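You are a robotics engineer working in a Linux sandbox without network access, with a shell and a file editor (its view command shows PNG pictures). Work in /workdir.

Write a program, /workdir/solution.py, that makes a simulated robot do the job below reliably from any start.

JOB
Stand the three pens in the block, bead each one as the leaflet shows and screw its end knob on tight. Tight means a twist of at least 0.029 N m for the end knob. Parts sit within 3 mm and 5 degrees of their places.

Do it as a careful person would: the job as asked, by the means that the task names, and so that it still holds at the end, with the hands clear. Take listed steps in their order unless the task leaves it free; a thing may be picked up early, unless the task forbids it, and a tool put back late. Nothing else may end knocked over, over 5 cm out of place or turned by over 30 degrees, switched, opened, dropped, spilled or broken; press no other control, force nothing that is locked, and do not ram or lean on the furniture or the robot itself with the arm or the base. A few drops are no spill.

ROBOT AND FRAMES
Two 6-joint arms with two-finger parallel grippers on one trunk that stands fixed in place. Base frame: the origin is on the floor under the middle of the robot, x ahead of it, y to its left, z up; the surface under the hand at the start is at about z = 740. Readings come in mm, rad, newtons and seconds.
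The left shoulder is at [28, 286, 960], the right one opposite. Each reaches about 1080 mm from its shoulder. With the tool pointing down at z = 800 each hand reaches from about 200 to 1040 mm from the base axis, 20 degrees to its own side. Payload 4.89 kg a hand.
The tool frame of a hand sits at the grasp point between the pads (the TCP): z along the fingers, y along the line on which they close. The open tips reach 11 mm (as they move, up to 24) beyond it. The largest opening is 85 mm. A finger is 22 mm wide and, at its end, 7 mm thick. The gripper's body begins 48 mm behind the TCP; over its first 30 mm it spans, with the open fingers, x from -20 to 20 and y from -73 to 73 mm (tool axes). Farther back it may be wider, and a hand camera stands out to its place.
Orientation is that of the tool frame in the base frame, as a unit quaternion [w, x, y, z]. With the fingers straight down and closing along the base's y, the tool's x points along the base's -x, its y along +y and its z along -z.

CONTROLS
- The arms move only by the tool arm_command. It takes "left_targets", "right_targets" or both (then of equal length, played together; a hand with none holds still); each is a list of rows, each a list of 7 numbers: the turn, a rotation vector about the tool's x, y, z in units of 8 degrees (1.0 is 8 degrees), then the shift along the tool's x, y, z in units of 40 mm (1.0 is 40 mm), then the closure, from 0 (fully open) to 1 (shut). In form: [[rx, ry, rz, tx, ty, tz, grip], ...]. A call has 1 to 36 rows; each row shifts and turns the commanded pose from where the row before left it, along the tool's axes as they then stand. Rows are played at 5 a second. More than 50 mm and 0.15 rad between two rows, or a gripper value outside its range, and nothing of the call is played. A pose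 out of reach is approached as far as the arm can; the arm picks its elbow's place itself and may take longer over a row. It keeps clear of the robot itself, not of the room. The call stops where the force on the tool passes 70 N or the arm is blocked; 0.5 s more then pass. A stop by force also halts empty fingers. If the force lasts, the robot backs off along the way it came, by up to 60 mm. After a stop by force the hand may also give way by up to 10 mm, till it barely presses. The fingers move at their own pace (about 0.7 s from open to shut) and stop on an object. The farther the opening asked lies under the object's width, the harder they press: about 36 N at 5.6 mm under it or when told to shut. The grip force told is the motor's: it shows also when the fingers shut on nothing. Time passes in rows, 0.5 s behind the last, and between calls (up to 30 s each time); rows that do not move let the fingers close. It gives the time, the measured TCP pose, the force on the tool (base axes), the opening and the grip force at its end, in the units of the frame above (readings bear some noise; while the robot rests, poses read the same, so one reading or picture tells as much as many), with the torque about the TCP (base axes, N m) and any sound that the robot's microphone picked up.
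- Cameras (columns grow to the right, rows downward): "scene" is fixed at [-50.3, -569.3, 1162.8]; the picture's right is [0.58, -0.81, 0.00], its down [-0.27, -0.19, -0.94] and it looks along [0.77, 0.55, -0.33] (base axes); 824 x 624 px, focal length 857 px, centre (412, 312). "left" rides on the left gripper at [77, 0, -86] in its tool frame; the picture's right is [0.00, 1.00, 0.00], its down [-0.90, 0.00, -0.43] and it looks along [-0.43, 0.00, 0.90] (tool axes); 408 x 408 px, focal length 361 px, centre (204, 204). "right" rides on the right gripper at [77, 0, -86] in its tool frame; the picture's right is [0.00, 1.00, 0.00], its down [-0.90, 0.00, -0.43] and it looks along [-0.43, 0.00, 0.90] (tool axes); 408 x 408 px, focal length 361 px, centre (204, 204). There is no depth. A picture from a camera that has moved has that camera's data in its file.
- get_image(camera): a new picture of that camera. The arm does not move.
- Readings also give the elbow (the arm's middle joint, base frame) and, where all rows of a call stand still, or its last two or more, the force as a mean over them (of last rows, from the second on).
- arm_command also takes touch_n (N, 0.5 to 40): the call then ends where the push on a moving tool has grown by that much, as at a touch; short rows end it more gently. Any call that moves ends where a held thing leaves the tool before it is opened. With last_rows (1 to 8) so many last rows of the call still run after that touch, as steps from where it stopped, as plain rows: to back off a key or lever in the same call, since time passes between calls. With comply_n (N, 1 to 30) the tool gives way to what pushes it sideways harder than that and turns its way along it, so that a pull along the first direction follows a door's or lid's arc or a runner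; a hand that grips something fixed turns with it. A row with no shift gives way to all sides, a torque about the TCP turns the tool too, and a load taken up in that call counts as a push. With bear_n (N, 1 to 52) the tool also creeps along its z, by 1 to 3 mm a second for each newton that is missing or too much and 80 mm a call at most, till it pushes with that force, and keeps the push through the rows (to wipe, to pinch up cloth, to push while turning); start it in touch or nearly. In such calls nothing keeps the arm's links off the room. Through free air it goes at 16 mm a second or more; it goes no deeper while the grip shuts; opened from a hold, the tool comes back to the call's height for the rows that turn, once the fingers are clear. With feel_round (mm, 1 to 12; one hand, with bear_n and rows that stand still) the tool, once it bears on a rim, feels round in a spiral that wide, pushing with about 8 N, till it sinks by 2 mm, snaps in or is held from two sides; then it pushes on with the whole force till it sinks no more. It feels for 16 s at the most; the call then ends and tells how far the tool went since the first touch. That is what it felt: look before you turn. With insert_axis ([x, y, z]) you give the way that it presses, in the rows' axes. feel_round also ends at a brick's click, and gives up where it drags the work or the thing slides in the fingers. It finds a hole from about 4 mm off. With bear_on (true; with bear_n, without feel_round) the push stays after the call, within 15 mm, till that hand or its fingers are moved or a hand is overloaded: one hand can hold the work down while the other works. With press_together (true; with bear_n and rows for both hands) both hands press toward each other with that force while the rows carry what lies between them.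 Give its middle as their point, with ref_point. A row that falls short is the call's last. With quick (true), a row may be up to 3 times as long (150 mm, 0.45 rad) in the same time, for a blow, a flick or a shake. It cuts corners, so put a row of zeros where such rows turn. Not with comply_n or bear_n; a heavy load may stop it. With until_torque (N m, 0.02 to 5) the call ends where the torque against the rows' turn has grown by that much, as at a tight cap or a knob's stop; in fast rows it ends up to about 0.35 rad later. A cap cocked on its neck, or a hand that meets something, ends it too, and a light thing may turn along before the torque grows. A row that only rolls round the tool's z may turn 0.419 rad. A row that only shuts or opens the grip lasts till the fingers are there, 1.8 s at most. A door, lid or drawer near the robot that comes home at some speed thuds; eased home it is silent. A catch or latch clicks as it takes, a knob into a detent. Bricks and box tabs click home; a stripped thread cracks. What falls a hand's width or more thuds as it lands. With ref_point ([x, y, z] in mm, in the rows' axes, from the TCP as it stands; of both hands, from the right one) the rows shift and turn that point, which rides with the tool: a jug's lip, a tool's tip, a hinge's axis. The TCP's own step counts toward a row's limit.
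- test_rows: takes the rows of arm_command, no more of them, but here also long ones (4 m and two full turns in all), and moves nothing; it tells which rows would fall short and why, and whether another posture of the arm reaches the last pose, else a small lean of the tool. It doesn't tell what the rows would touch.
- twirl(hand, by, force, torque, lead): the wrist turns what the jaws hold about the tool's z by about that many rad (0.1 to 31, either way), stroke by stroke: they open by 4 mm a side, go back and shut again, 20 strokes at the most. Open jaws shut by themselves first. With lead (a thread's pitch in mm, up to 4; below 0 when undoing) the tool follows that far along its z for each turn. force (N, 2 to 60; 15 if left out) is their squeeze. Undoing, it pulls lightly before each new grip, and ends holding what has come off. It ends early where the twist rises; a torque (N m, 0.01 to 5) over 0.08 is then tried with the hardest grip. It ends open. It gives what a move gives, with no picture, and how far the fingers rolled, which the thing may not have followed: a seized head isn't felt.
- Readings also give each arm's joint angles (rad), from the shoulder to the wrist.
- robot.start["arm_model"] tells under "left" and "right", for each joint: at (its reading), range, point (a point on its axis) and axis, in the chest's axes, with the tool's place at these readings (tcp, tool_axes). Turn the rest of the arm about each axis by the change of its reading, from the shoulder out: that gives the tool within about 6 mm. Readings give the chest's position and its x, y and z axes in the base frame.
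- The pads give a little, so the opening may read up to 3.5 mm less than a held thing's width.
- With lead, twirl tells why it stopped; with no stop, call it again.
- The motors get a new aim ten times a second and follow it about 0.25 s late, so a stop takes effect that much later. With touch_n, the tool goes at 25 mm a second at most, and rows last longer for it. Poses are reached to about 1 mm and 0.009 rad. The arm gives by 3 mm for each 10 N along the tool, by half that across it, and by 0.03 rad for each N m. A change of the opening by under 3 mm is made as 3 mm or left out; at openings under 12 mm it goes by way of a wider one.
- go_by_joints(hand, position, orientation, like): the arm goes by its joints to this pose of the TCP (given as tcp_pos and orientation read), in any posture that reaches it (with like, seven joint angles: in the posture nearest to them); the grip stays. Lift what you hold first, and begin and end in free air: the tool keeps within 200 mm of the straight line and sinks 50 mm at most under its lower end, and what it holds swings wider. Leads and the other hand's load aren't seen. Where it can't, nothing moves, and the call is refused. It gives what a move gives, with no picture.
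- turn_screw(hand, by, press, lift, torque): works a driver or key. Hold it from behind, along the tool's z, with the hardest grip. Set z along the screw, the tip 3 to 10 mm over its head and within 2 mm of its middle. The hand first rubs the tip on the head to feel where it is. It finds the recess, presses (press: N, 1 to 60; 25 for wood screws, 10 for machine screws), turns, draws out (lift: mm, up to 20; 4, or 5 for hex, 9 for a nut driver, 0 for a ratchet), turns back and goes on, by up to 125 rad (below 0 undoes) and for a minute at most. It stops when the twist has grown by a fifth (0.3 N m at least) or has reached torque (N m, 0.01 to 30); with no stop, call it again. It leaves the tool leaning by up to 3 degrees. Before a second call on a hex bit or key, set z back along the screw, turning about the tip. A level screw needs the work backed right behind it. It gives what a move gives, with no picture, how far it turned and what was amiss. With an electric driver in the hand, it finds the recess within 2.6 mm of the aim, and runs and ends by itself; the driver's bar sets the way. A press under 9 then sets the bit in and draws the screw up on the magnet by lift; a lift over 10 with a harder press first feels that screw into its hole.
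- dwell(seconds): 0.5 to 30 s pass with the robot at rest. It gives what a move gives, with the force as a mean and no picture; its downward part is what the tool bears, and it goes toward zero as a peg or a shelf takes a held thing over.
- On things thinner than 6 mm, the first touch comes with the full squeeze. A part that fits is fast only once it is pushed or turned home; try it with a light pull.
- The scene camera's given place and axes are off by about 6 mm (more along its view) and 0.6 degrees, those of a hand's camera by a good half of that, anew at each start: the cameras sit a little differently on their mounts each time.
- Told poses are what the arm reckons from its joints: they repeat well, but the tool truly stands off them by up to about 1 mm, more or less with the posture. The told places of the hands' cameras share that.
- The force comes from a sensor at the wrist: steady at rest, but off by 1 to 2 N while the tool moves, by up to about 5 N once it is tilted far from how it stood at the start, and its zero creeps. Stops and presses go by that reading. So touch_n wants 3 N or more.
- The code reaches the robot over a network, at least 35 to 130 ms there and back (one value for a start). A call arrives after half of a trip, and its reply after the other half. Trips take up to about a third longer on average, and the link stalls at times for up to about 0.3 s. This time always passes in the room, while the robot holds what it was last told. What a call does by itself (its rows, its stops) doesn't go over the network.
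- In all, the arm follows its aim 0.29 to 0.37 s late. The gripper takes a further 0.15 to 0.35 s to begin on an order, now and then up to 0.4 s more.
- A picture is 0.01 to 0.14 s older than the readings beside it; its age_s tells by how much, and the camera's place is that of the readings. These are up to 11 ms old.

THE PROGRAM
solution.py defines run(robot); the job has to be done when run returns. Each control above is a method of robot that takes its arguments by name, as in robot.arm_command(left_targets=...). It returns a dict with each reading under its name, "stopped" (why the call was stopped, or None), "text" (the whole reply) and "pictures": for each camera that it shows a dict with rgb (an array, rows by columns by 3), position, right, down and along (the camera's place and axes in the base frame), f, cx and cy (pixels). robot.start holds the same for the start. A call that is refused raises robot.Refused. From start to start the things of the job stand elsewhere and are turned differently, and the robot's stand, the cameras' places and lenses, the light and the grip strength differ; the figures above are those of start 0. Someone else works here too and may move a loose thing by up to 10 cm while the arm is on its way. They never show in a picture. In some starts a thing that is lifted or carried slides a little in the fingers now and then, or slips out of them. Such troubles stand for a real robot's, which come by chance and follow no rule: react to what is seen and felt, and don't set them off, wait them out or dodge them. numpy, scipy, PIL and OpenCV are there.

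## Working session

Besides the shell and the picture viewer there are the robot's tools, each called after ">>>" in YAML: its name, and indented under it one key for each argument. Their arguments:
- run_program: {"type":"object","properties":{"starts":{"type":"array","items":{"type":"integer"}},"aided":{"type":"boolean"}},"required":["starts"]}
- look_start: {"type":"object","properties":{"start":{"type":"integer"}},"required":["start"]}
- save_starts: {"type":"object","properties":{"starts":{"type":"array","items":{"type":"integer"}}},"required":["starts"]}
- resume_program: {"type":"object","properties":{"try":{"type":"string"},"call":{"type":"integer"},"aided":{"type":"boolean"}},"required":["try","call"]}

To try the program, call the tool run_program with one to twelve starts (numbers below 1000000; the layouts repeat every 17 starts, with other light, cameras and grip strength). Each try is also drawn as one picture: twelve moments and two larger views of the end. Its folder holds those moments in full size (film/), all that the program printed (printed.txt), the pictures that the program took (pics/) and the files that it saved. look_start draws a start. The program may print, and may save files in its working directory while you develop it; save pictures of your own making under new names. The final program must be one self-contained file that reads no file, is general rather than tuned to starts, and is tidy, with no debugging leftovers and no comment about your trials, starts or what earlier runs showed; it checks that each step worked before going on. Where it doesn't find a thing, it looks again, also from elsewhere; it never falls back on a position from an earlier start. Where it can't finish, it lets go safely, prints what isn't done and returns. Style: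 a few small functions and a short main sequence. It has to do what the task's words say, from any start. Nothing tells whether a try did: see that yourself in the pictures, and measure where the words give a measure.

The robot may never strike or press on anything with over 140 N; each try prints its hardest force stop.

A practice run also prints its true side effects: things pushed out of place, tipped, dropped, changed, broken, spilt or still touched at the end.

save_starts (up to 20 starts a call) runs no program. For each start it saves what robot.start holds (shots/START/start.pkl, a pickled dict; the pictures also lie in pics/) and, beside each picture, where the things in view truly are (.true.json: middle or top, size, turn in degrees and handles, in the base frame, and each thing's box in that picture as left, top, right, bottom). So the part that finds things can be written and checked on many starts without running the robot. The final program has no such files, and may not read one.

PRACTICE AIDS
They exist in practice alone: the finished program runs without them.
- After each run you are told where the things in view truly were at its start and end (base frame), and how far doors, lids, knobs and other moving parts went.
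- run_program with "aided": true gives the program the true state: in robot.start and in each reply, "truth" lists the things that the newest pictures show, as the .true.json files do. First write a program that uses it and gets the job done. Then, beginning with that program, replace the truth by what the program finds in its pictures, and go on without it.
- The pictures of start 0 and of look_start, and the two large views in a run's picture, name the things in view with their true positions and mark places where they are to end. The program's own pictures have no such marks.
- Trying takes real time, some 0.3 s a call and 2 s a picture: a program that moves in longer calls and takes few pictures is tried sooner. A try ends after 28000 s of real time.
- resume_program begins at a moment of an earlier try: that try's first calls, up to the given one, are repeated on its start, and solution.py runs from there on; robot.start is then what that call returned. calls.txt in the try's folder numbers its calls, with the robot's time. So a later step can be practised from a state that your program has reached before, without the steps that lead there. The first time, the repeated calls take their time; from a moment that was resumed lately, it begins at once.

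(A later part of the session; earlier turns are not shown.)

>>> run_program:
  starts: [0,1,2,3,4,5,6,7,8]
  aided: true

```text
start 0: the program ran to its end; ended at 147 s after 103 calls; force stops 0; side effects: none; picture: runs/012_start0/film.png
truly, at the start (base frame, mm): pen block middle [653.0, -18.0, 763.0], turned 166.0 degrees; beadable pen middle [674.0, 267.0, 761.0], turned -95.0 degrees; small bead middle [631.0, -261.0, 755.0], turned -70.0 degrees; large bead middle [495.0, -174.0, 757.0], turned 115.0 degrees; hexagon bead middle [581.0, -282.0, 755.0], turned 91.0 degrees; beadable pen middle [669.0, 214.0, 761.0], turned -95.0 degrees; hexagon bead middle [651.0, -120.0, 755.0], turned -128.0 degrees; large bead middle [581.0, -222.0, 757.0], turned 91.0 degrees; small bead middle [495.0, -213.0, 755.0], turned -108.0 degrees; beadable pen middle [679.0, 319.0, 761.0], turned -95.0 degrees; large bead middle [516.0, -273.0, 757.0], turned 33.0 degrees; small bead middle [567.0, -90.0, 748.0], turned 106.0 degrees; hexagon bead middle [494.0, -128.0, 755.0], turned -160.0 degrees; end knob middle [460.0, -163.0, 755.0], turned 91.0 degrees; end knob middle [461.0, -223.0, 755.0], turned 91.0 degrees; end knob middle [461.0, -283.0, 755.0], turned 91.0 degrees
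truly, at the end (base frame, mm): pen block middle [653.0, -18.0, 763.0], turned 166.0 degrees; beadable pen middle [674.0, 267.0, 761.0], turned -95.0 degrees; small bead middle [631.0, -261.0, 755.0], turned -70.0 degrees; large bead middle [495.0, -174.0, 757.0], turned 115.0 degrees; hexagon bead middle [581.0, -282.0, 755.0], turned 91.0 degrees; beadable pen middle [669.0, 214.0, 761.0], turned -95.0 degrees; hexagon bead middle [651.0, -120.0, 755.0], turned -128.0 degrees; large bead middle [581.0, -222.0, 757.0], turned 91.0 degrees; small bead middle [495.0, -213.0, 755.0], turned -108.0 degrees; beadable pen middle [679.0, 319.0, 761.0], turned -95.0 degrees; large bead middle [516.0, -273.0, 757.0], turned 33.0 degrees; small bead middle [567.0, -90.0, 748.0], turned 106.0 degrees; hexagon bead middle [494.0, -128.0, 755.0], turned -160.0 degrees; end knob middle [460.0, -163.0, 755.0], turned 91.0 degrees; end knob middle [461.0, -223.0, 755.0], turned 91.0 degrees; end knob middle [461.0, -283.0, 755.0], turned 91.0 degrees
49 16

start 1: the program ran to its end; ended at 138 s after 99 calls; force stops 0; side effects: none; picture: runs/012_start1/film.png
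truly, at the start (base frame, mm): pen block middle [786.0, 7.0, 763.0], turned 8.0 degrees; beadable pen middle [748.0, 221.0, 761.0], turned -99.0 degrees; small bead middle [553.0, -325.0, 748.0], turned -89.0 degrees; large bead middle [778.0, -150.0, 757.0], turned -141.0 degrees; hexagon bead middle [755.0, -324.0, 755.0], turned 95.0 degrees; beadable pen middle [740.0, 168.0, 761.0], turned -99.0 degrees; hexagon bead middle [653.0, -181.0, 755.0], turned -22.0 degrees; large bead middle [750.0, -264.0, 757.0], turned 95.0 degrees; small bead middle [690.0, -270.0, 755.0], turned 95.0 degrees; beadable pen middle [757.0, 272.0, 761.0], turned -99.0 degrees; large bead middle [695.0, -329.0, 757.0], turned 95.0 degrees; small bead middle [586.0, -168.0, 755.0], turned -32.0 degrees; hexagon bead middle [738.0, -164.0, 755.0], turned -2.0 degrees; end knob middle [625.0, -215.0, 755.0], turned 95.0 degrees; end knob middle [630.0, -275.0, 755.0], turned 95.0 degrees; end knob middle [635.0, -335.0, 755.0], turned 95.0 degrees
truly, at the end (base frame, mm): pen block middle [786.0, 7.0, 763.0], turned 8.0 degrees; beadable pen middle [748.0, 221.0, 761.0], turned -99.0 degrees; small bead middle [553.0, -325.0, 748.0], turned -89.0 degrees; large bead middle [778.0, -150.0, 757.0], turned -141.0 degrees; hexagon bead middle [755.0, -324.0, 755.0], turned 95.0 degrees; beadable pen middle [740.0, 168.0, 761.0], turned -99.0 degrees; hexagon bead middle [653.0, -181.0, 755.0], turned -22.0 degrees; large bead middle [750.0, -264.0, 757.0], turned 95.0 degrees; small bead middle [690.0, -270.0, 755.0], turned 95.0 degrees; beadable pen middle [757.0, 272.0, 761.0], turned -99.0 degrees; large bead middle [695.0, -329.0, 757.0], turned 95.0 degrees; small bead middle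 [586.0, -168.0, 755.0], turned -32.0 degrees; hexagon bead middle [738.0, -164.0, 755.0], turned -2.0 degrees; end knob middle [625.0, -215.0, 755.0], turned 95.0 degrees; end knob middle [630.0, -275.0, 755.0], turned 95.0 degrees; end knob middle [635.0, -335.0, 755.0], turned 95.0 degrees
47 16

start 2: the program ran to its end; ended at 145 s after 103 calls; force stops 0; side effects: none; picture: runs/012_start2/film.png
truly, at the start (base frame, mm): pen block middle [553.0, 67.0, 763.0], turned 40.0 degrees; beadable pen middle [548.0, 295.0, 761.0], turned -62.0 degrees; small bead middle [618.0, -279.0, 755.0], turned 86.0 degrees; large bead middle [512.0, -119.0, 757.0], turned 164.0 degrees; hexagon bead middle [558.0, -275.0, 755.0], turned 86.0 degrees; beadable pen middle [573.0, 248.0, 761.0], turned -62.0 degrees; hexagon bead middle [590.0, -173.0, 755.0], turned 130.0 degrees; large bead middle [561.0, -215.0, 757.0], turned 86.0 degrees; small bead middle [502.0, -212.0, 755.0], turned 86.0 degrees; beadable pen middle [523.0, 341.0, 761.0], turned -62.0 degrees; large bead middle [522.0, -279.0, 757.0], turned -30.0 degrees; small bead middle [396.0, -98.0, 747.0], turned -73.0 degrees; hexagon bead middle [476.0, -264.0, 755.0], turned 40.0 degrees; end knob middle [445.0, -148.0, 755.0], turned 86.0 degrees; end knob middle [442.0, -208.0, 755.0], turned 86.0 degrees; end knob middle [438.0, -268.0, 755.0], turned 86.0 degrees
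truly, at the end (base frame, mm): pen block middle [553.0, 67.0, 763.0], turned 40.0 degrees; beadable pen middle [548.0, 295.0, 761.0], turned -62.0 degrees; small bead middle [618.0, -279.0, 755.0], turned 86.0 degrees; large bead middle [512.0, -119.0, 757.0], turned 164.0 degrees; hexagon bead middle [558.0, -275.0, 755.0], turned 86.0 degrees; beadable pen middle [573.0, 248.0, 761.0], turned -62.0 degrees; hexagon bead middle [590.0, -173.0, 755.0], turned 130.0 degrees; large bead middle [561.0, -215.0, 757.0], turned 86.0 degrees; small bead middle [502.0, -212.0, 755.0], turned 86.0 degrees; beadable pen middle [523.0, 341.0, 761.0], turned -62.0 degrees; large bead middle [522.0, -279.0, 757.0], turned -30.0 degrees; small bead middle [396.0, -98.0, 747.0], turned -73.0 degrees; hexagon bead middle [476.0, -264.0, 755.0], turned 40.0 degrees; end knob middle [445.0, -148.0, 755.0], turned 86.0 degrees; end knob middle [442.0, -208.0, 755.0], turned 86.0 degrees; end knob middle [438.0, -268.0, 755.0], turned 86.0 degrees
49 16

start 3: the program ran to its end; ended at 124 s after 87 calls; force stops 0; side effects: none; picture: runs/012_start3/film.png
truly, at the start (base frame, mm): pen block middle [833.0, 110.0, 763.0], turned 96.0 degrees; beadable pen middle [769.0, 314.0, 761.0], turned -110.0 degrees; small bead middle [761.0, -233.0, 755.0], turned 174.0 degrees; large bead middle [578.0, -65.0, 757.0], turned -22.0 degrees; hexagon bead middle [726.0, -227.0, 755.0], turned 89.0 degrees; beadable pen middle [751.0, 265.0, 761.0], turned -110.0 degrees; hexagon bead middle [726.0, -37.0, 749.0], turned 173.0 degrees; large bead middle [726.0, -152.0, 757.0], turned 29.0 degrees; small bead middle [667.0, -166.0, 755.0], turned 89.0 degrees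; beadable pen middle [787.0, 363.0, 761.0], turned -110.0 degrees; large bead middle [646.0, -220.0, 757.0], turned 168.0 degrees; small bead middle [647.0, -105.0, 755.0], turned -47.0 degrees; hexagon bead middle [680.0, -55.0, 755.0], turned -91.0 degrees; end knob middle [613.0, -76.0, 755.0], turned -32.0 degrees; end knob middle [607.0, -165.0, 755.0], turned 89.0 degrees; end knob middle [606.0, -225.0, 755.0], turned 89.0 degrees
truly, at the end (base frame, mm): pen block middle [833.0, 110.0, 763.0], turned 96.0 degrees; beadable pen middle [769.0, 314.0, 761.0], turned -110.0 degrees; beadable pen middle [751.0, 265.0, 761.0], turned -110.0 degrees; large bead middle [726.0, -152.0, 757.0], turned 29.0 degrees; beadable pen middle [787.0, 363.0, 761.0], turned -110.0 degrees; large bead middle [646.0, -220.0, 757.0], turned 168.0 degrees; end knob middle [606.0, -225.0, 755.0], turned 89.0 degrees; pen rest middle [754.0, 320.0, 751.0], turned -110.0 degrees
41 16

start 4: the program ran to its end; ended at 141 s after 103 calls; force stops 0; side effects: none; picture: runs/012_start4/film.png
truly, at the start (base frame, mm): pen block middle [669.0, 79.0, 763.0], turned -82.0 degrees; beadable pen middle [699.0, 290.0, 761.0], turned -92.0 degrees; small bead middle [524.0, -189.0, 755.0], turned -166.0 degrees; large bead middle [589.0, 3.0, 750.0], turned 42.0 degrees; hexagon bead middle [679.0, -228.0, 755.0], turned 90.0 degrees; beadable pen middle [697.0, 237.0, 761.0], turned -92.0 degrees; hexagon bead middle [718.0, -38.0, 749.0], turned -177.0 degrees; large bead middle [679.0, -168.0, 757.0], turned 90.0 degrees; small bead middle [619.0, -169.0, 755.0], turned 90.0 degrees; beadable pen middle [701.0, 342.0, 761.0], turned -92.0 degrees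; large bead middle [619.0, -229.0, 757.0], turned 90.0 degrees; small bead middle [707.0, -92.0, 755.0], turned -176.0 degrees; hexagon bead middle [658.0, -134.0, 755.0], turned 7.0 degrees; end knob middle [559.0, -109.0, 755.0], turned 90.0 degrees; end knob middle [559.0, -169.0, 755.0], turned 90.0 degrees; end knob middle [559.0, -229.0, 755.0], turned 90.0 degrees
truly, at the end (base frame, mm): pen block middle [669.0, 79.0, 763.0], turned -82.0 degrees; beadable pen middle [699.0, 290.0, 761.0], turned -92.0 degrees; hexagon bead middle [679.0, -228.0, 755.0], turned 90.0 degrees; beadable pen middle [697.0, 237.0, 761.0], turned -92.0 degrees; large bead middle [679.0, -168.0, 757.0], turned 90.0 degrees; small bead middle [619.0, -169.0, 755.0], turned 90.0 degrees; beadable pen middle [701.0, 342.0, 761.0], turned -92.0 degrees; large bead middle [585.0, -190.0, 757.0], turned 90.0 degrees; small bead middle [707.0, -92.0, 755.0], turned -176.0 degrees; hexagon bead middle [658.0, -134.0, 755.0], turned 7.0 degrees; end knob middle [559.0, -229.0, 755.0], turned 90.0 degrees; pen rest middle [683.0, 290.0, 751.0], turned -92.0 degrees; letter h block middle [760.0, -440.0, 756.0], turned -82.0 degrees; heart block middle [760.0, -385.0, 756.0], turned -82.0 degrees; heart block middle [760.0, -495.0, 756.0], turned -90.0 degrees; bead board middle [654.0, -168.0, 744.0], turned -90.0 degrees
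49 17

start 5: the program ran to its end; ended at 146 s after 101 calls; force stops 0; side effects: none; picture: runs/012_start5/film.png
truly, at the start (base frame, mm): pen block middle [760.0, 93.0, 763.0], turned -128.0 degrees; beadable pen middle [739.0, 296.0, 761.0], turned -80.0 degrees; small bead middle [734.0, -190.0, 755.0], turned -145.0 degrees; large bead middle [639.0, -51.0, 757.0], turned -88.0 degrees; hexagon bead middle [682.0, -224.0, 755.0], turned 88.0 degrees; beadable pen middle [749.0, 243.0, 761.0], turned -80.0 degrees; hexagon bead middle [674.0, -84.0, 755.0], turned -170.0 degrees; large bead middle [685.0, -164.0, 757.0], turned 88.0 degrees; small bead middle [653.0, -166.0, 755.0], turned -171.0 degrees; beadable pen middle [730.0, 347.0, 761.0], turned -80.0 degrees; large bead middle [609.0, -215.0, 757.0], turned -67.0 degrees; small bead middle [700.0, -23.0, 747.0], turned 177.0 degrees; hexagon bead middle [757.0, -22.0, 747.0], turned 173.0 degrees; end knob middle [567.0, -99.0, 755.0], turned 88.0 degrees; end knob middle [565.0, -159.0, 755.0], turned 88.0 degrees; end knob middle [562.0, -219.0, 755.0], turned 88.0 degrees
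truly, at the end (base frame, mm): pen block middle [760.0, 93.0, 763.0], turned -128.0 degrees; beadable pen middle [739.0, 296.0, 761.0], turned -80.0 degrees; small bead middle [734.0, -190.0, 755.0], turned -145.0 degrees; large bead middle [639.0, -51.0, 757.0], turned -88.0 degrees; hexagon bead middle [682.0, -224.0, 755.0], turned 88.0 degrees; beadable pen middle [749.0, 243.0, 761.0], turned -80.0 degrees; hexagon bead middle [674.0, -84.0, 755.0], turned -170.0 degrees; large bead middle [685.0, -164.0, 757.0], turned 88.0 degrees; small bead middle [653.0, -166.0, 755.0], turned -171.0 degrees; beadable pen middle [730.0, 347.0, 761.0], turned -80.0 degrees; large bead middle [609.0, -215.0, 757.0], turned -67.0 degrees; small bead middle [700.0, -23.0, 747.0], turned 177.0 degrees; hexagon bead middle [757.0, -22.0, 747.0], turned 173.0 degrees; end knob middle [567.0, -99.0, 755.0], turned 88.0 degrees; end knob middle [565.0, -159.0, 755.0], turned 88.0 degrees; end knob middle [562.0, -219.0, 755.0], turned 88.0 degrees
48 16

start 6: the program ran to its end; ended at 148 s after 103 calls; force stops 0; side effects: none; picture: runs/012_start6/film.png
truly, at the start (base frame, mm): pen block middle [623.0, 9.0, 763.0], turned -58.0 degrees; beadable pen middle [593.0, 222.0, 761.0], turned -98.0 degrees; small bead middle [673.0, -322.0, 755.0], turned -88.0 degrees; large bead middle [536.0, -211.0, 757.0], turned -12.0 degrees; hexagon bead middle [608.0, -330.0, 755.0], turned 90.0 degrees; beadable pen middle [585.0, 170.0, 761.0], turned -98.0 degrees; hexagon bead middle [463.0, -142.0, 749.0], turned -175.0 degrees; large bead middle [607.0, -270.0, 757.0], turned 90.0 degrees; small bead middle [547.0, -271.0, 755.0], turned 90.0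 degrees; beadable pen middle [600.0, 274.0, 761.0], turned -98.0 degrees; large bead middle [548.0, -331.0, 757.0], turned 90.0 degrees; small bead middle [448.0, -209.0, 754.0], turned 180.0 degrees; hexagon bead middle [604.0, -119.0, 747.0], turned -67.0 degrees; end knob middle [487.0, -211.0, 755.0], turned 90.0 degrees; end knob middle [487.0, -271.0, 755.0], turned 90.0 degrees; end knob middle [488.0, -331.0, 755.0], turned 90.0 degrees
truly, at the end (base frame, mm): pen block middle [623.0, 9.0, 763.0], turned -58.0 degrees; beadable pen middle [593.0, 222.0, 761.0], turned -98.0 degrees; small bead middle [673.0, -322.0, 755.0], turned -88.0 degrees; large bead middle [536.0, -211.0, 757.0], turned -12.0 degrees; hexagon bead middle [608.0, -330.0, 755.0], turned 90.0 degrees; beadable pen middle [585.0, 170.0, 761.0], turned -98.0 degrees; hexagon bead middle [463.0, -142.0, 749.0], turned -175.0 degrees; large bead middle [607.0, -270.0, 757.0], turned 90.0 degrees; small bead middle [547.0, -271.0, 755.0], turned 90.0 degrees; beadable pen middle [600.0, 274.0, 761.0], turned -98.0 degrees; large bead middle [548.0, -331.0, 757.0], turned 90.0 degrees; small bead middle [448.0, -209.0, 754.0], turned 180.0 degrees; hexagon bead middle [604.0, -119.0, 747.0], turned -67.0 degrees; end knob middle [487.0, -211.0, 755.0], turned 90.0 degrees; end knob middle [487.0, -271.0, 755.0], turned 90.0 degrees; end knob middle [488.0, -331.0, 755.0], turned 90.0 degrees
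49 16

start 7: the program ran to its end; ended at 133 s after 101 calls; force stops 0; side effects: none; picture: runs/012_start7/film.png
truly, at the start (base frame, mm): pen block middle [758.0, 63.0, 763.0], turned 150.0 degrees; beadable pen middle [716.0, 270.0, 761.0], turned -91.0 degrees; small bead middle [766.0, -237.0, 755.0], turned -148.0 degrees; large bead middle [656.0, -71.0, 749.0], turned -96.0 degrees; hexagon bead middle [700.0, -273.0, 755.0], turned 95.0 degrees; beadable pen middle [715.0, 217.0, 761.0], turned -91.0 degrees; hexagon bead middle [749.0, -119.0, 755.0], turned 109.0 degrees; large bead middle [695.0, -213.0, 757.0], turned 95.0 degrees; small bead middle [606.0, -187.0, 755.0], turned 167.0 degrees; beadable pen middle [718.0, 322.0, 761.0], turned -91.0 degrees; large bead middle [640.0, -278.0, 757.0], turned 95.0 degrees; small bead middle [598.0, -119.0, 755.0], turned 179.0 degrees; hexagon bead middle [646.0, -153.0, 755.0], turned -18.0 degrees; end knob middle [517.0, -81.0, 746.0], turned -123.0 degrees; end knob middle [576.0, -223.0, 755.0], turned 95.0 degrees; end knob middle [581.0, -283.0, 755.0], turned 95.0 degrees
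truly, at the end (base frame, mm): pen block middle [758.0, 63.0, 763.0], turned 150.0 degrees; beadable pen middle [716.0, 270.0, 761.0], turned -91.0 degrees; small bead middle [766.0, -237.0, 755.0], turned -148.0 degrees; large bead middle [656.0, -71.0, 749.0], turned -96.0 degrees; hexagon bead middle [700.0, -273.0, 755.0], turned 95.0 degrees; beadable pen middle [715.0, 217.0, 761.0], turned -91.0 degrees; hexagon bead middle [749.0, -119.0, 755.0], turned 109.0 degrees; large bead middle [695.0, -213.0, 757.0], turned 95.0 degrees; small bead middle [606.0, -187.0, 755.0], turned 167.0 degrees; beadable pen middle [718.0, 322.0, 761.0], turned -91.0 degrees; large bead middle [640.0, -278.0, 757.0], turned 95.0 degrees; small bead middle [598.0, -119.0, 755.0], turned 179.0 degrees; hexagon bead middle [646.0, -153.0, 755.0], turned -18.0 degrees; end knob middle [517.0, -81.0, 746.0], turned -123.0 degrees; end knob middle [576.0, -223.0, 755.0], turned 95.0 degrees; end knob middle [581.0, -283.0, 755.0], turned 95.0 degrees
48 16

start 8: the program ran to its end; ended at 148 s after 103 calls; force stops 0; side effects: none; picture: runs/012_start8/film.png
truly, at the start (base frame, mm): pen block middle [614.0, -48.0, 763.0], turned -15.0 degrees; beadable pen middle [622.0, 187.0, 761.0], turned -89.0 degrees; small bead middle [668.0, -378.0, 755.0], turned 90.0 degrees; large bead middle [555.0, -222.0, 757.0], turned -89.0 degrees; hexagon bead middle [608.0, -378.0, 755.0], turned 90.0 degrees; beadable pen middle [623.0, 134.0, 761.0], turned -89.0 degrees; hexagon bead middle [467.0, -196.0, 749.0], turned 179.0 degrees; large bead middle [608.0, -318.0, 757.0], turned 90.0 degrees; small bead middle [548.0, -318.0, 755.0], turned 90.0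 degrees; beadable pen middle [622.0, 239.0, 761.0], turned -89.0 degrees; large bead middle [568.0, -382.0, 757.0], turned 71.0 degrees; small bead middle [590.0, -230.0, 755.0], turned -174.0 degrees; hexagon bead middle [651.0, -192.0, 749.0], turned 176.0 degrees; end knob middle [488.0, -258.0, 755.0], turned 90.0 degrees; end knob middle [488.0, -318.0, 755.0], turned 90.0 degrees; end knob middle [488.0, -378.0, 755.0], turned 90.0 degrees
truly, at the end (base frame, mm): pen block middle [614.0, -48.0, 763.0], turned -15.0 degrees; beadable pen middle [622.0, 187.0, 761.0], turned -89.0 degrees; small bead middle [668.0, -378.0, 755.0], turned 90.0 degrees; large bead middle [555.0, -222.0, 757.0], turned -89.0 degrees; hexagon bead middle [608.0, -378.0, 755.0], turned 90.0 degrees; beadable pen middle [623.0, 134.0, 761.0], turned -89.0 degrees; hexagon bead middle [467.0, -196.0, 749.0], turned 179.0 degrees; large bead middle [608.0, -318.0, 757.0], turned 90.0 degrees; small bead middle [548.0, -318.0, 755.0], turned 90.0 degrees; beadable pen middle [622.0, 239.0, 761.0], turned -89.0 degrees; large bead middle [568.0, -382.0, 757.0], turned 71.0 degrees; small bead middle [590.0, -230.0, 755.0], turned -174.0 degrees; hexagon bead middle [651.0, -192.0, 749.0], turned 176.0 degrees; end knob middle [488.0, -258.0, 755.0], turned 90.0 degrees; end knob middle [488.0, -318.0, 755.0], turned 90.0 degrees; end knob middle [488.0, -378.0, 755.0], turned 90.0 degrees
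49 16
```

>>> run_program:
  starts: [9,10,11,12,13,14,15,16]
  aided: true

```text
start 9: the program ran to its end; ended at 145 s after 103 calls; force stops 0; side effects: none; picture: runs/013_start9/film.png
truly, at the start (base frame, mm): pen block middle [664.0, -29.0, 763.0], turned 180.0 degrees; beadable pen middle [676.0, 184.0, 761.0], turned -68.0 degrees; small bead middle [686.0, -378.0, 755.0], turned 85.0 degrees; large bead middle [498.0, -197.0, 757.0], turned -171.0 degrees; hexagon bead middle [615.0, -376.0, 755.0], turned 144.0 degrees; beadable pen middle [696.0, 135.0, 761.0], turned -68.0 degrees; hexagon bead middle [699.0, -220.0, 755.0], turned -106.0 degrees; large bead middle [632.0, -313.0, 757.0], turned 85.0 degrees; small bead middle [478.0, -328.0, 755.0], turned -60.0 degrees; beadable pen middle [656.0, 232.0, 761.0], turned -68.0 degrees; large bead middle [543.0, -351.0, 757.0], turned -149.0 degrees; small bead middle [551.0, -231.0, 755.0], turned -24.0 degrees; hexagon bead middle [692.0, -318.0, 755.0], turned 85.0 degrees; end knob middle [518.0, -243.0, 755.0], turned 85.0 degrees; end knob middle [513.0, -302.0, 755.0], turned 85.0 degrees; end knob middle [507.0, -362.0, 755.0], turned 85.0 degrees
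truly, at the end (base frame, mm): pen block middle [664.0, -29.0, 763.0], turned 180.0 degrees; beadable pen middle [676.0, 184.0, 761.0], turned -68.0 degrees; small bead middle [686.0, -378.0, 755.0], turned 85.0 degrees; large bead middle [498.0, -197.0, 757.0], turned -171.0 degrees; hexagon bead middle [615.0, -376.0, 755.0], turned 144.0 degrees; beadable pen middle [696.0, 135.0, 761.0], turned -68.0 degrees; large bead middle [632.0, -313.0, 757.0], turned 85.0 degrees; small bead middle [478.0, -328.0, 755.0], turned -60.0 degrees; beadable pen middle [656.0, 232.0, 761.0], turned -68.0 degrees; large bead middle [543.0, -351.0, 757.0], turned -149.0 degrees; small bead middle [551.0, -231.0, 755.0], turned -24.0 degrees; hexagon bead middle [692.0, -318.0, 755.0], turned 85.0 degrees; end knob middle [518.0, -243.0, 755.0], turned 85.0 degrees; end knob middle [513.0, -302.0, 755.0], turned 85.0 degrees; end knob middle [507.0, -362.0, 755.0], turned 85.0 degrees; pen rest middle [661.0, 178.0, 751.0], turned -68.0 degrees
49 16

start 10: the program ran to its end; ended at 148 s after 103 calls; force stops 0; side effects: none; picture: runs/013_start10/film.png
truly, at the start (base frame, mm): pen block middle [608.0, -77.0, 763.0], turned 37.0 degrees; beadable pen middle [590.0, 139.0, 761.0], turned -121.0 degrees; small bead middle [586.0, -360.0, 755.0], turned 180.0 degrees; large bead middle [598.0, -150.0, 750.0], turned 7.0 degrees; hexagon bead middle [556.0, -369.0, 755.0], turned 89.0 degrees; beadable pen middle [563.0, 94.0, 761.0], turned -121.0 degrees; hexagon bead middle [469.0, -298.0, 755.0], turned -99.0 degrees; large bead middle [557.0, -309.0, 757.0], turned 89.0 degrees; small bead middle [383.0, -222.0, 747.0], turned -73.0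 degrees; beadable pen middle [617.0, 183.0, 761.0], turned -121.0 degrees; large bead middle [471.0, -374.0, 757.0], turned 29.0 degrees; small bead middle [471.0, -199.0, 755.0], turned -71.0 degrees; hexagon bead middle [607.0, -271.0, 755.0], turned 66.0 degrees; end knob middle [438.0, -247.0, 755.0], turned 89.0 degrees; end knob middle [437.0, -307.0, 755.0], turned 89.0 degrees; end knob middle [436.0, -367.0, 755.0], turned 89.0 degrees
truly, at the end (base frame, mm): pen block middle [608.0, -77.0, 763.0], turned 37.0 degrees; beadable pen middle [590.0, 139.0, 761.0], turned -121.0 degrees; small bead middle [586.0, -360.0, 755.0], turned 180.0 degrees; large bead middle [598.0, -150.0, 750.0], turned 7.0 degrees; hexagon bead middle [556.0, -369.0, 755.0], turned 89.0 degrees; beadable pen middle [563.0, 94.0, 761.0], turned -121.0 degrees; hexagon bead middle [469.0, -298.0, 755.0], turned -99.0 degrees; large bead middle [557.0, -309.0, 757.0], turned 89.0 degrees; small bead middle [383.0, -222.0, 747.0], turned -73.0 degrees; beadable pen middle [617.0, 183.0, 761.0], turned -121.0 degrees; large bead middle [471.0, -374.0, 757.0], turned 29.0 degrees; small bead middle [471.0, -199.0, 755.0], turned -71.0 degrees; hexagon bead middle [607.0, -271.0, 755.0], turned 66.0 degrees; end knob middle [438.0, -247.0, 755.0], turned 89.0 degrees; end knob middle [437.0, -307.0, 755.0], turned 89.0 degrees; end knob middle [436.0, -367.0, 755.0], turned 89.0 degrees
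49 16

start 11: the program ran to its end; ended at 141 s after 101 calls; force stops 0; side effects: none; picture: runs/013_start11/film.png
truly, at the start (base frame, mm): pen block middle [729.0, -69.0, 763.0], turned 35.0 degrees; beadable pen middle [676.0, 129.0, 761.0], turned -109.0 degrees; small bead middle [654.0, -334.0, 755.0], turned 160.0 degrees; large bead middle [712.0, -255.0, 757.0], turned 86.0 degrees; hexagon bead middle [703.0, -375.0, 755.0], turned 86.0 degrees; beadable pen middle [659.0, 79.0, 761.0], turned -109.0 degrees; hexagon bead middle [771.0, -233.0, 755.0], turned 40.0 degrees; large bead middle [584.0, -269.0, 757.0], turned 92.0 degrees; small bead middle [544.0, -196.0, 747.0], turned 134.0 degrees; beadable pen middle [693.0, 179.0, 761.0], turned -109.0 degrees; large bead middle [548.0, -351.0, 757.0], turned -17.0 degrees; small bead middle [762.0, -277.0, 755.0], turned 119.0 degrees; hexagon bead middle [631.0, -287.0, 755.0], turned -62.0 degrees; end knob middle [627.0, -181.0, 747.0], turned 63.0 degrees; end knob middle [588.0, -306.0, 755.0], turned 86.0 degrees; end knob middle [583.0, -366.0, 755.0], turned 86.0 degrees
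truly, at the end (base frame, mm): pen block middle [729.0, -69.0, 763.0], turned 35.0 degrees; beadable pen middle [676.0, 129.0, 761.0], turned -109.0 degrees; small bead middle [654.0, -334.0, 755.0], turned 160.0 degrees; large bead middle [712.0, -255.0, 757.0], turned 86.0 degrees; hexagon bead middle [703.0, -375.0, 755.0], turned 86.0 degrees; beadable pen middle [659.0, 79.0, 761.0], turned -109.0 degrees; hexagon bead middle [771.0, -233.0, 755.0], turned 40.0 degrees; large bead middle [584.0, -269.0, 757.0], turned 92.0 degrees; small bead middle [544.0, -196.0, 747.0], turned 134.0 degrees; beadable pen middle [693.0, 179.0, 761.0], turned -109.0 degrees; large bead middle [548.0, -351.0, 757.0], turned -17.0 degrees; small bead middle [762.0, -277.0, 755.0], turned 119.0 degrees; hexagon bead middle [631.0, -287.0, 755.0], turned -62.0 degrees; end knob middle [627.0, -181.0, 747.0], turned 63.0 degrees; end knob middle [588.0, -306.0, 755.0], turned 86.0 degrees; end knob middle [662.0, -376.0, 755.0], turned 87.0 degrees
48 17

start 12: the program ran to its end; ended at 140 s after 103 calls; force stops 0; side effects: none; picture: runs/013_start12/film.png
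truly, at the start (base frame, mm): pen block middle [683.0, 15.0, 763.0], turned -31.0 degrees; beadable pen middle [696.0, 236.0, 761.0], turned -84.0 degrees; small bead middle [659.0, -253.0, 755.0], turned -132.0 degrees; large bead middle [595.0, -112.0, 757.0], turned 94.0 degrees; hexagon bead middle [477.0, -244.0, 747.0], turned -109.0 degrees; beadable pen middle [701.0, 183.0, 761.0], turned -84.0 degrees; hexagon bead middle [513.0, -202.0, 755.0], turned -139.0 degrees; large bead middle [670.0, -210.0, 757.0], turned 93.0 degrees; small bead middle [610.0, -213.0, 755.0], turned 93.0 degrees; beadable pen middle [691.0, 288.0, 761.0], turned -84.0 degrees; large bead middle [612.0, -273.0, 757.0], turned 93.0 degrees; small bead middle [538.0, -126.0, 755.0], turned -74.0 degrees; hexagon bead middle [719.0, -177.0, 755.0], turned -161.0 degrees; end knob middle [547.0, -156.0, 755.0], turned 93.0 degrees; end knob middle [550.0, -216.0, 755.0], turned 93.0 degrees; end knob middle [552.0, -276.0, 755.0], turned 93.0 degrees
truly, at the end (base frame, mm): pen block middle [683.0, 15.0, 763.0], turned -31.0 degrees; beadable pen middle [696.0, 236.0, 761.0], turned -84.0 degrees; small bead middle [659.0, -253.0, 755.0], turned -132.0 degrees; large bead middle [595.0, -112.0, 757.0], turned 94.0 degrees; hexagon bead middle [477.0, -244.0, 747.0], turned -109.0 degrees; beadable pen middle [701.0, 183.0, 761.0], turned -84.0 degrees; hexagon bead middle [513.0, -202.0, 755.0], turned -139.0 degrees; large bead middle [670.0, -210.0, 757.0], turned 93.0 degrees; small bead middle [610.0, -213.0, 755.0], turned 93.0 degrees; beadable pen middle [691.0, 288.0, 761.0], turned -84.0 degrees; large bead middle [612.0, -273.0, 757.0], turned 93.0 degrees;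 small bead middle [538.0, -126.0, 755.0], turned -74.0 degrees; hexagon bead middle [719.0, -177.0, 755.0], turned -161.0 degrees; end knob middle [547.0, -156.0, 755.0], turned 93.0 degrees; end knob middle [550.0, -216.0, 755.0], turned 93.0 degrees; end knob middle [552.0, -276.0, 755.0], turned 93.0 degrees
49 16

start 13: the program ran to its end; ended at 138 s after 103 calls; force stops 0; side effects: none; picture: runs/013_start13/film.png
truly, at the start (base frame, mm): pen block middle [589.0, 71.0, 763.0], turned -162.0 degrees; beadable pen middle [585.0, 267.0, 761.0], turned -100.0 degrees; small bead middle [605.0, -284.0, 755.0], turned -90.0 degrees; large bead middle [464.0, -137.0, 757.0], turned 114.0 degrees; hexagon bead middle [550.0, -275.0, 755.0], turned 90.0 degrees; beadable pen middle [576.0, 214.0, 761.0], turned -100.0 degrees; hexagon bead middle [522.0, -180.0, 755.0], turned -150.0 degrees; large bead middle [550.0, -215.0, 757.0], turned 90.0 degrees; small bead middle [490.0, -215.0, 755.0], turned 90.0 degrees; beadable pen middle [594.0, 318.0, 761.0], turned -100.0 degrees; large bead middle [516.0, -281.0, 757.0], turned 94.0 degrees; small bead middle [570.0, -56.0, 747.0], turned 47.0 degrees; hexagon bead middle [375.0, -238.0, 749.0], turned -87.0 degrees; end knob middle [419.0, -144.0, 755.0], turned 42.0 degrees; end knob middle [430.0, -215.0, 755.0], turned 90.0 degrees; end knob middle [430.0, -275.0, 755.0], turned 90.0 degrees
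truly, at the end (base frame, mm): pen block middle [589.0, 71.0, 763.0], turned -162.0 degrees; beadable pen middle [585.0, 267.0, 761.0], turned -100.0 degrees; small bead middle [605.0, -284.0, 755.0], turned -90.0 degrees; large bead middle [464.0, -137.0, 757.0], turned 114.0 degrees; hexagon bead middle [550.0, -275.0, 755.0], turned 90.0 degrees; beadable pen middle [576.0, 214.0, 761.0], turned -100.0 degrees; hexagon bead middle [522.0, -180.0, 755.0], turned -150.0 degrees; large bead middle [550.0, -215.0, 757.0], turned 90.0 degrees; small bead middle [490.0, -215.0, 755.0], turned 90.0 degrees; beadable pen middle [594.0, 318.0, 761.0], turned -100.0 degrees; large bead middle [516.0, -281.0, 757.0], turned 94.0 degrees; small bead middle [570.0, -56.0, 747.0], turned 47.0 degrees; hexagon bead middle [375.0, -238.0, 749.0], turned -87.0 degrees; end knob middle [419.0, -144.0, 755.0], turned 42.0 degrees; end knob middle [430.0, -215.0, 755.0], turned 90.0 degrees; end knob middle [430.0, -275.0, 755.0], turned 90.0 degrees
49 16

start 14: the program ran to its end; ended at 137 s after 101 calls; force stops 0; side effects: none; picture: runs/013_start14/film.png
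truly, at the start (base frame, mm): pen block middle [665.0, 167.0, 763.0], turned 179.0 degrees; beadable pen middle [662.0, 336.0, 761.0], turned -92.0 degrees; small bead middle [648.0, -178.0, 755.0], turned 85.0 degrees; large bead middle [582.0, -54.0, 757.0], turned 76.0 degrees; hexagon bead middle [589.0, -173.0, 755.0], turned 85.0 degrees; beadable pen middle [660.0, 283.0, 761.0], turned -92.0 degrees; hexagon bead middle [647.0, 13.0, 749.0], turned 180.0 degrees; large bead middle [551.0, -121.0, 757.0], turned -168.0 degrees; small bead middle [510.0, -113.0, 755.0], turned -117.0 degrees; beadable pen middle [664.0, 388.0, 761.0], turned -92.0 degrees; large bead middle [529.0, -168.0, 757.0], turned 85.0 degrees; small bead middle [528.0, -3.0, 755.0], turned 137.0 degrees; hexagon bead middle [586.0, -7.0, 755.0], turned 162.0 degrees; end knob middle [491.0, -17.0, 755.0], turned -124.0 degrees; end knob middle [474.0, -103.0, 755.0], turned 85.0 degrees; end knob middle [469.0, -162.0, 755.0], turned 85.0 degrees
truly, at the end (base frame, mm): pen block middle [665.0, 167.0, 763.0], turned 179.0 degrees; beadable pen middle [662.0, 336.0, 761.0], turned -92.0 degrees; small bead middle [648.0, -178.0, 755.0], turned 85.0 degrees; large bead middle [582.0, -54.0, 757.0], turned 76.0 degrees; hexagon bead middle [589.0, -173.0, 755.0], turned 85.0 degrees; beadable pen middle [660.0, 283.0, 761.0], turned -92.0 degrees; hexagon bead middle [647.0, 13.0, 749.0], turned 180.0 degrees; large bead middle [551.0, -121.0, 757.0], turned -168.0 degrees; small bead middle [510.0, -113.0, 755.0], turned -117.0 degrees; beadable pen middle [664.0, 388.0, 761.0], turned -92.0 degrees; large bead middle [529.0, -168.0, 757.0], turned 85.0 degrees; small bead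 middle [528.0, -3.0, 755.0], turned 137.0 degrees; hexagon bead middle [586.0, -7.0, 755.0], turned 162.0 degrees; end knob middle [491.0, -17.0, 755.0], turned -124.0 degrees; end knob middle [474.0, -103.0, 755.0], turned 85.0 degrees; end knob middle [469.0, -162.0, 755.0], turned 85.0 degrees
48 16

start 15: the program ran to its end; ended at 139 s after 101 calls; force stops 0; side effects: none; picture: runs/013_start15/film.png
truly, at the start (base frame, mm): pen block middle [688.0, 89.0, 763.0], turned -113.0 degrees; beadable pen middle [713.0, 303.0, 761.0], turned -94.0 degrees; small bead middle [706.0, -208.0, 755.0], turned -129.0 degrees; large bead middle [697.0, -64.0, 757.0], turned -130.0 degrees; hexagon bead middle [657.0, -219.0, 755.0], turned 88.0 degrees; beadable pen middle [710.0, 250.0, 761.0], turned -94.0 degrees; hexagon bead middle [556.0, -56.0, 755.0], turned -171.0 degrees; large bead middle [659.0, -159.0, 757.0], turned 88.0 degrees; small bead middle [574.0, -169.0, 755.0], turned -23.0 degrees; beadable pen middle [717.0, 354.0, 761.0], turned -94.0 degrees; large bead middle [597.0, -217.0, 757.0], turned 88.0 degrees; small bead middle [629.0, -75.0, 755.0], turned -164.0 degrees; hexagon bead middle [488.0, -167.0, 749.0], turned 85.0 degrees; end knob middle [542.0, -94.0, 755.0], turned 88.0 degrees; end knob middle [539.0, -154.0, 755.0], turned 88.0 degrees; end knob middle [537.0, -214.0, 755.0], turned 88.0 degrees
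truly, at the end (base frame, mm): pen block middle [688.0, 89.0, 763.0], turned -113.0 degrees; beadable pen middle [713.0, 303.0, 761.0], turned -94.0 degrees; hexagon bead middle [657.0, -219.0, 755.0], turned 88.0 degrees; beadable pen middle [710.0, 250.0, 761.0], turned -94.0 degrees; beadable pen middle [717.0, 354.0, 761.0], turned -94.0 degrees; large bead middle [597.0, -217.0, 757.0], turned 88.0 degrees; end knob middle [537.0, -214.0, 755.0], turned 88.0 degrees; pen rest middle [697.0, 303.0, 751.0], turned -94.0 degrees; letter h block middle [760.0, -440.0, 756.0], turned -82.0 degrees; heart block middle [760.0, -385.0, 756.0], turned -82.0 degrees; heart block middle [760.0, -495.0, 756.0], turned -90.0 degrees; bead board middle [634.0, -158.0, 744.0], turned -92.0 degrees
48 16

start 16: the program ran to its end; ended at 136 s after 101 calls; force stops 0; side effects: none; picture: runs/013_start16/film.png
truly, at the start (base frame, mm): pen block middle [753.0, -57.0, 763.0], turned -155.0 degrees; beadable pen middle [751.0, 243.0, 761.0], turned -54.0 degrees; small bead middle [578.0, -308.0, 747.0], turned -142.0 degrees; large bead middle [570.0, -171.0, 749.0], turned 76.0 degrees; hexagon bead middle [728.0, -331.0, 755.0], turned -165.0 degrees; beadable pen middle [783.0, 200.0, 761.0], turned -54.0 degrees; hexagon bead middle [780.0, -188.0, 755.0], turned -98.0 degrees; large bead middle [750.0, -266.0, 757.0], turned 92.0 degrees; small bead middle [690.0, -268.0, 755.0], turned 92.0 degrees; beadable pen middle [721.0, 285.0, 761.0], turned -54.0 degrees; large bead middle [692.0, -328.0, 757.0], turned 92.0 degrees; small bead middle [741.0, -183.0, 755.0], turned 16.0 degrees; hexagon bead middle [784.0, -322.0, 755.0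], turned 53.0 degrees; end knob middle [627.0, -210.0, 755.0], turned 92.0 degrees; end knob middle [630.0, -270.0, 755.0], turned 92.0 degrees; end knob middle [629.0, -322.0, 755.0], turned 180.0 degrees
truly, at the end (base frame, mm): pen block middle [753.0, -57.0, 763.0], turned -155.0 degrees; beadable pen middle [751.0, 243.0, 761.0], turned -54.0 degrees; small bead middle [578.0, -308.0, 747.0], turned -142.0 degrees; large bead middle [570.0, -171.0, 749.0], turned 76.0 degrees; hexagon bead middle [728.0, -331.0, 755.0], turned -165.0 degrees; beadable pen middle [783.0, 200.0, 761.0], turned -54.0 degrees; hexagon bead middle [780.0, -188.0, 755.0], turned -98.0 degrees; large bead middle [750.0, -266.0, 757.0], turned 92.0 degrees; small bead middle [690.0, -268.0, 755.0], turned 92.0 degrees; beadable pen middle [721.0, 285.0, 761.0], turned -54.0 degrees; large bead middle [692.0, -328.0, 757.0], turned 92.0 degrees; small bead middle [741.0, -183.0, 755.0], turned 16.0 degrees; hexagon bead middle [784.0, -322.0, 755.0], turned 53.0 degrees; end knob middle [627.0, -210.0, 755.0], turned 92.0 degrees; end knob middle [630.0, -270.0, 755.0], turned 92.0 degrees; end knob middle [629.0, -322.0, 755.0], turned 180.0 degrees
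48 16
```

```bash
cd /workdir; cat > data.py <<'E'
import pickle,glob,cv2,numpy as np
def load(s):
    f=glob.glob(f'runs/01[23]_start{s}/data.pkl')[0]
    D=pickle.load(open(f,'rb'))
    for d in D: d['cam']['rgb']=cv2.imdecode(np.frombuffer(d['cam'].pop('png'),'u1'),1)
    return D
def grid(ims,cols,path,scale=1):
    h,w=ims[0].shape[:2]; ims=list(ims)+[np.zeros_like(ims[0])]*(-len(ims)%cols)
    M=np.vstack([np.hstack(ims[i:i+cols]) for i in range(0,len(ims),cols)])
    cv2.imwrite(path,cv2.resize(M,None,fx=scale,fy=scale,interpolation=cv2.INTER_AREA if scale<1 else cv2.INTER_CUBIC)[...,::-1])
E
python3 -c "
from data import *
grid([d['cam']['rgb'] for s in (1,6,10,12) for d in load(s) if d['tag'] in('over','leaflet')][:20],5,'v/a.png',.9)
"
```

```text
(no output)
```

View /workdir/v/a.png

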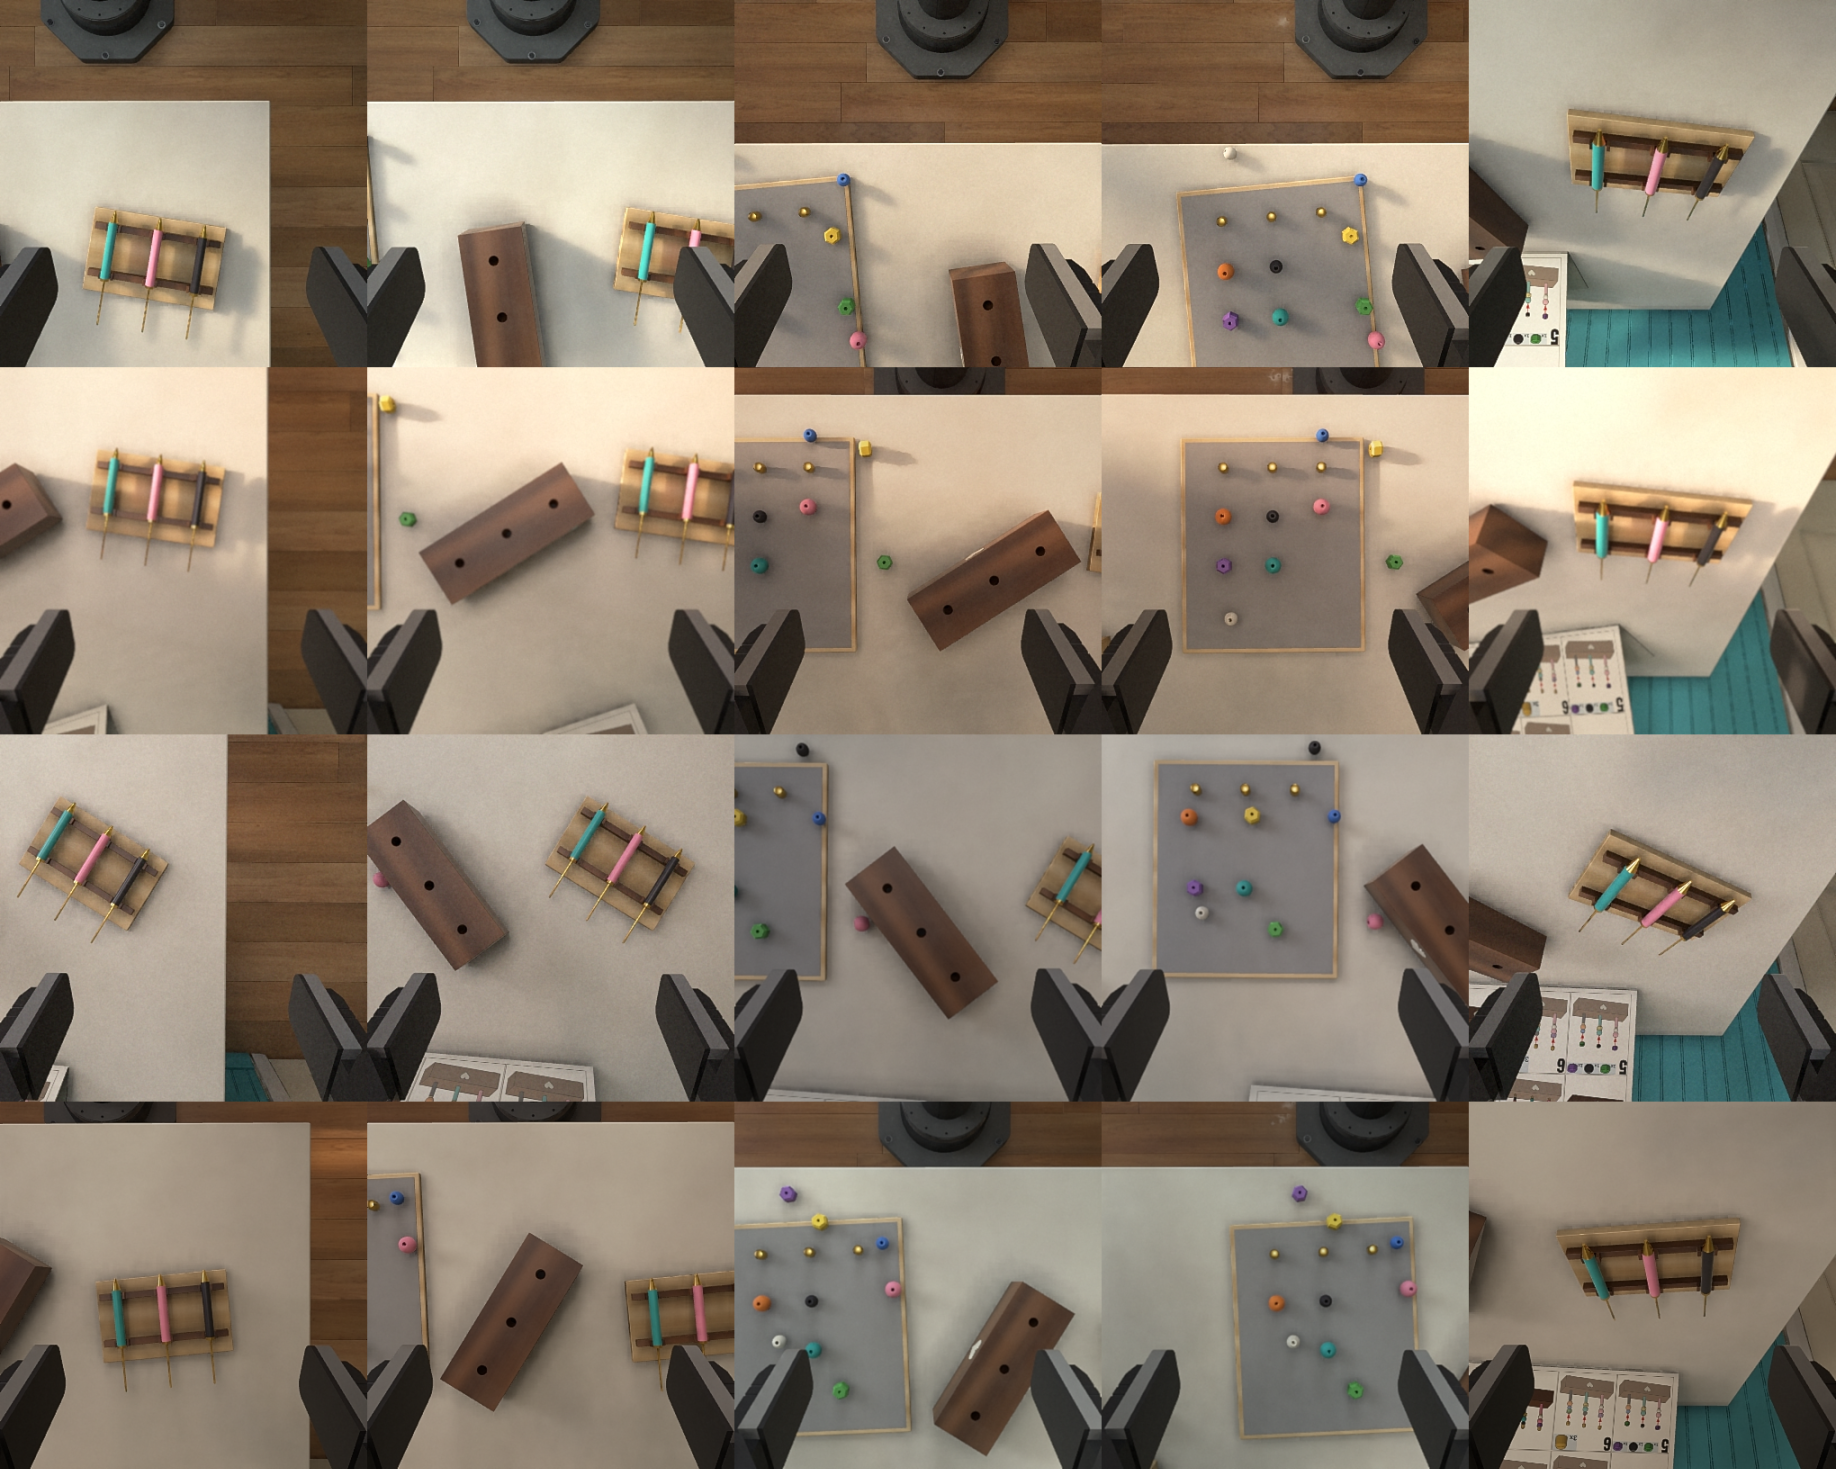

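```bash
cd /workdir; cat >> data.py <<'E'
def proj(c,P):
    d=np.asarray(P,float)-c['position']; z=d@c['along']
    return np.stack([c['cx']-.5+c['f']*(d@c['right'])/z,c['cy']-.5+c['f']*(d@c['down'])/z],-1)
def crop(d,P,r=36):
    u,v=proj(d['cam'],P); return cv2.getRectSubPix(d['cam']['rgb'],(2*r,2*r),(float(u),float(v)))
E
python3 -c "
from data import *
ims=[]
for s in range(17):
    for d in load(s):
        if d['tag'][0]=='part':
            t=d['tag'][1]; c=crop(d,t['centre'])
            if 5<t['tilt']<175 or (t['centre'][2]<750 and 'small' in t['name']):
                c=cv2.resize(c,None,fx=2,fy=2,interpolation=cv2.INTER_CUBIC); cv2.putText(c,f\"{s} T{t['tilt']}\",(2,12),0,.45,(255,0,0)); ims.append(c)
grid(ims,12,'v/a.png')
"
```

```text
(no output)
```

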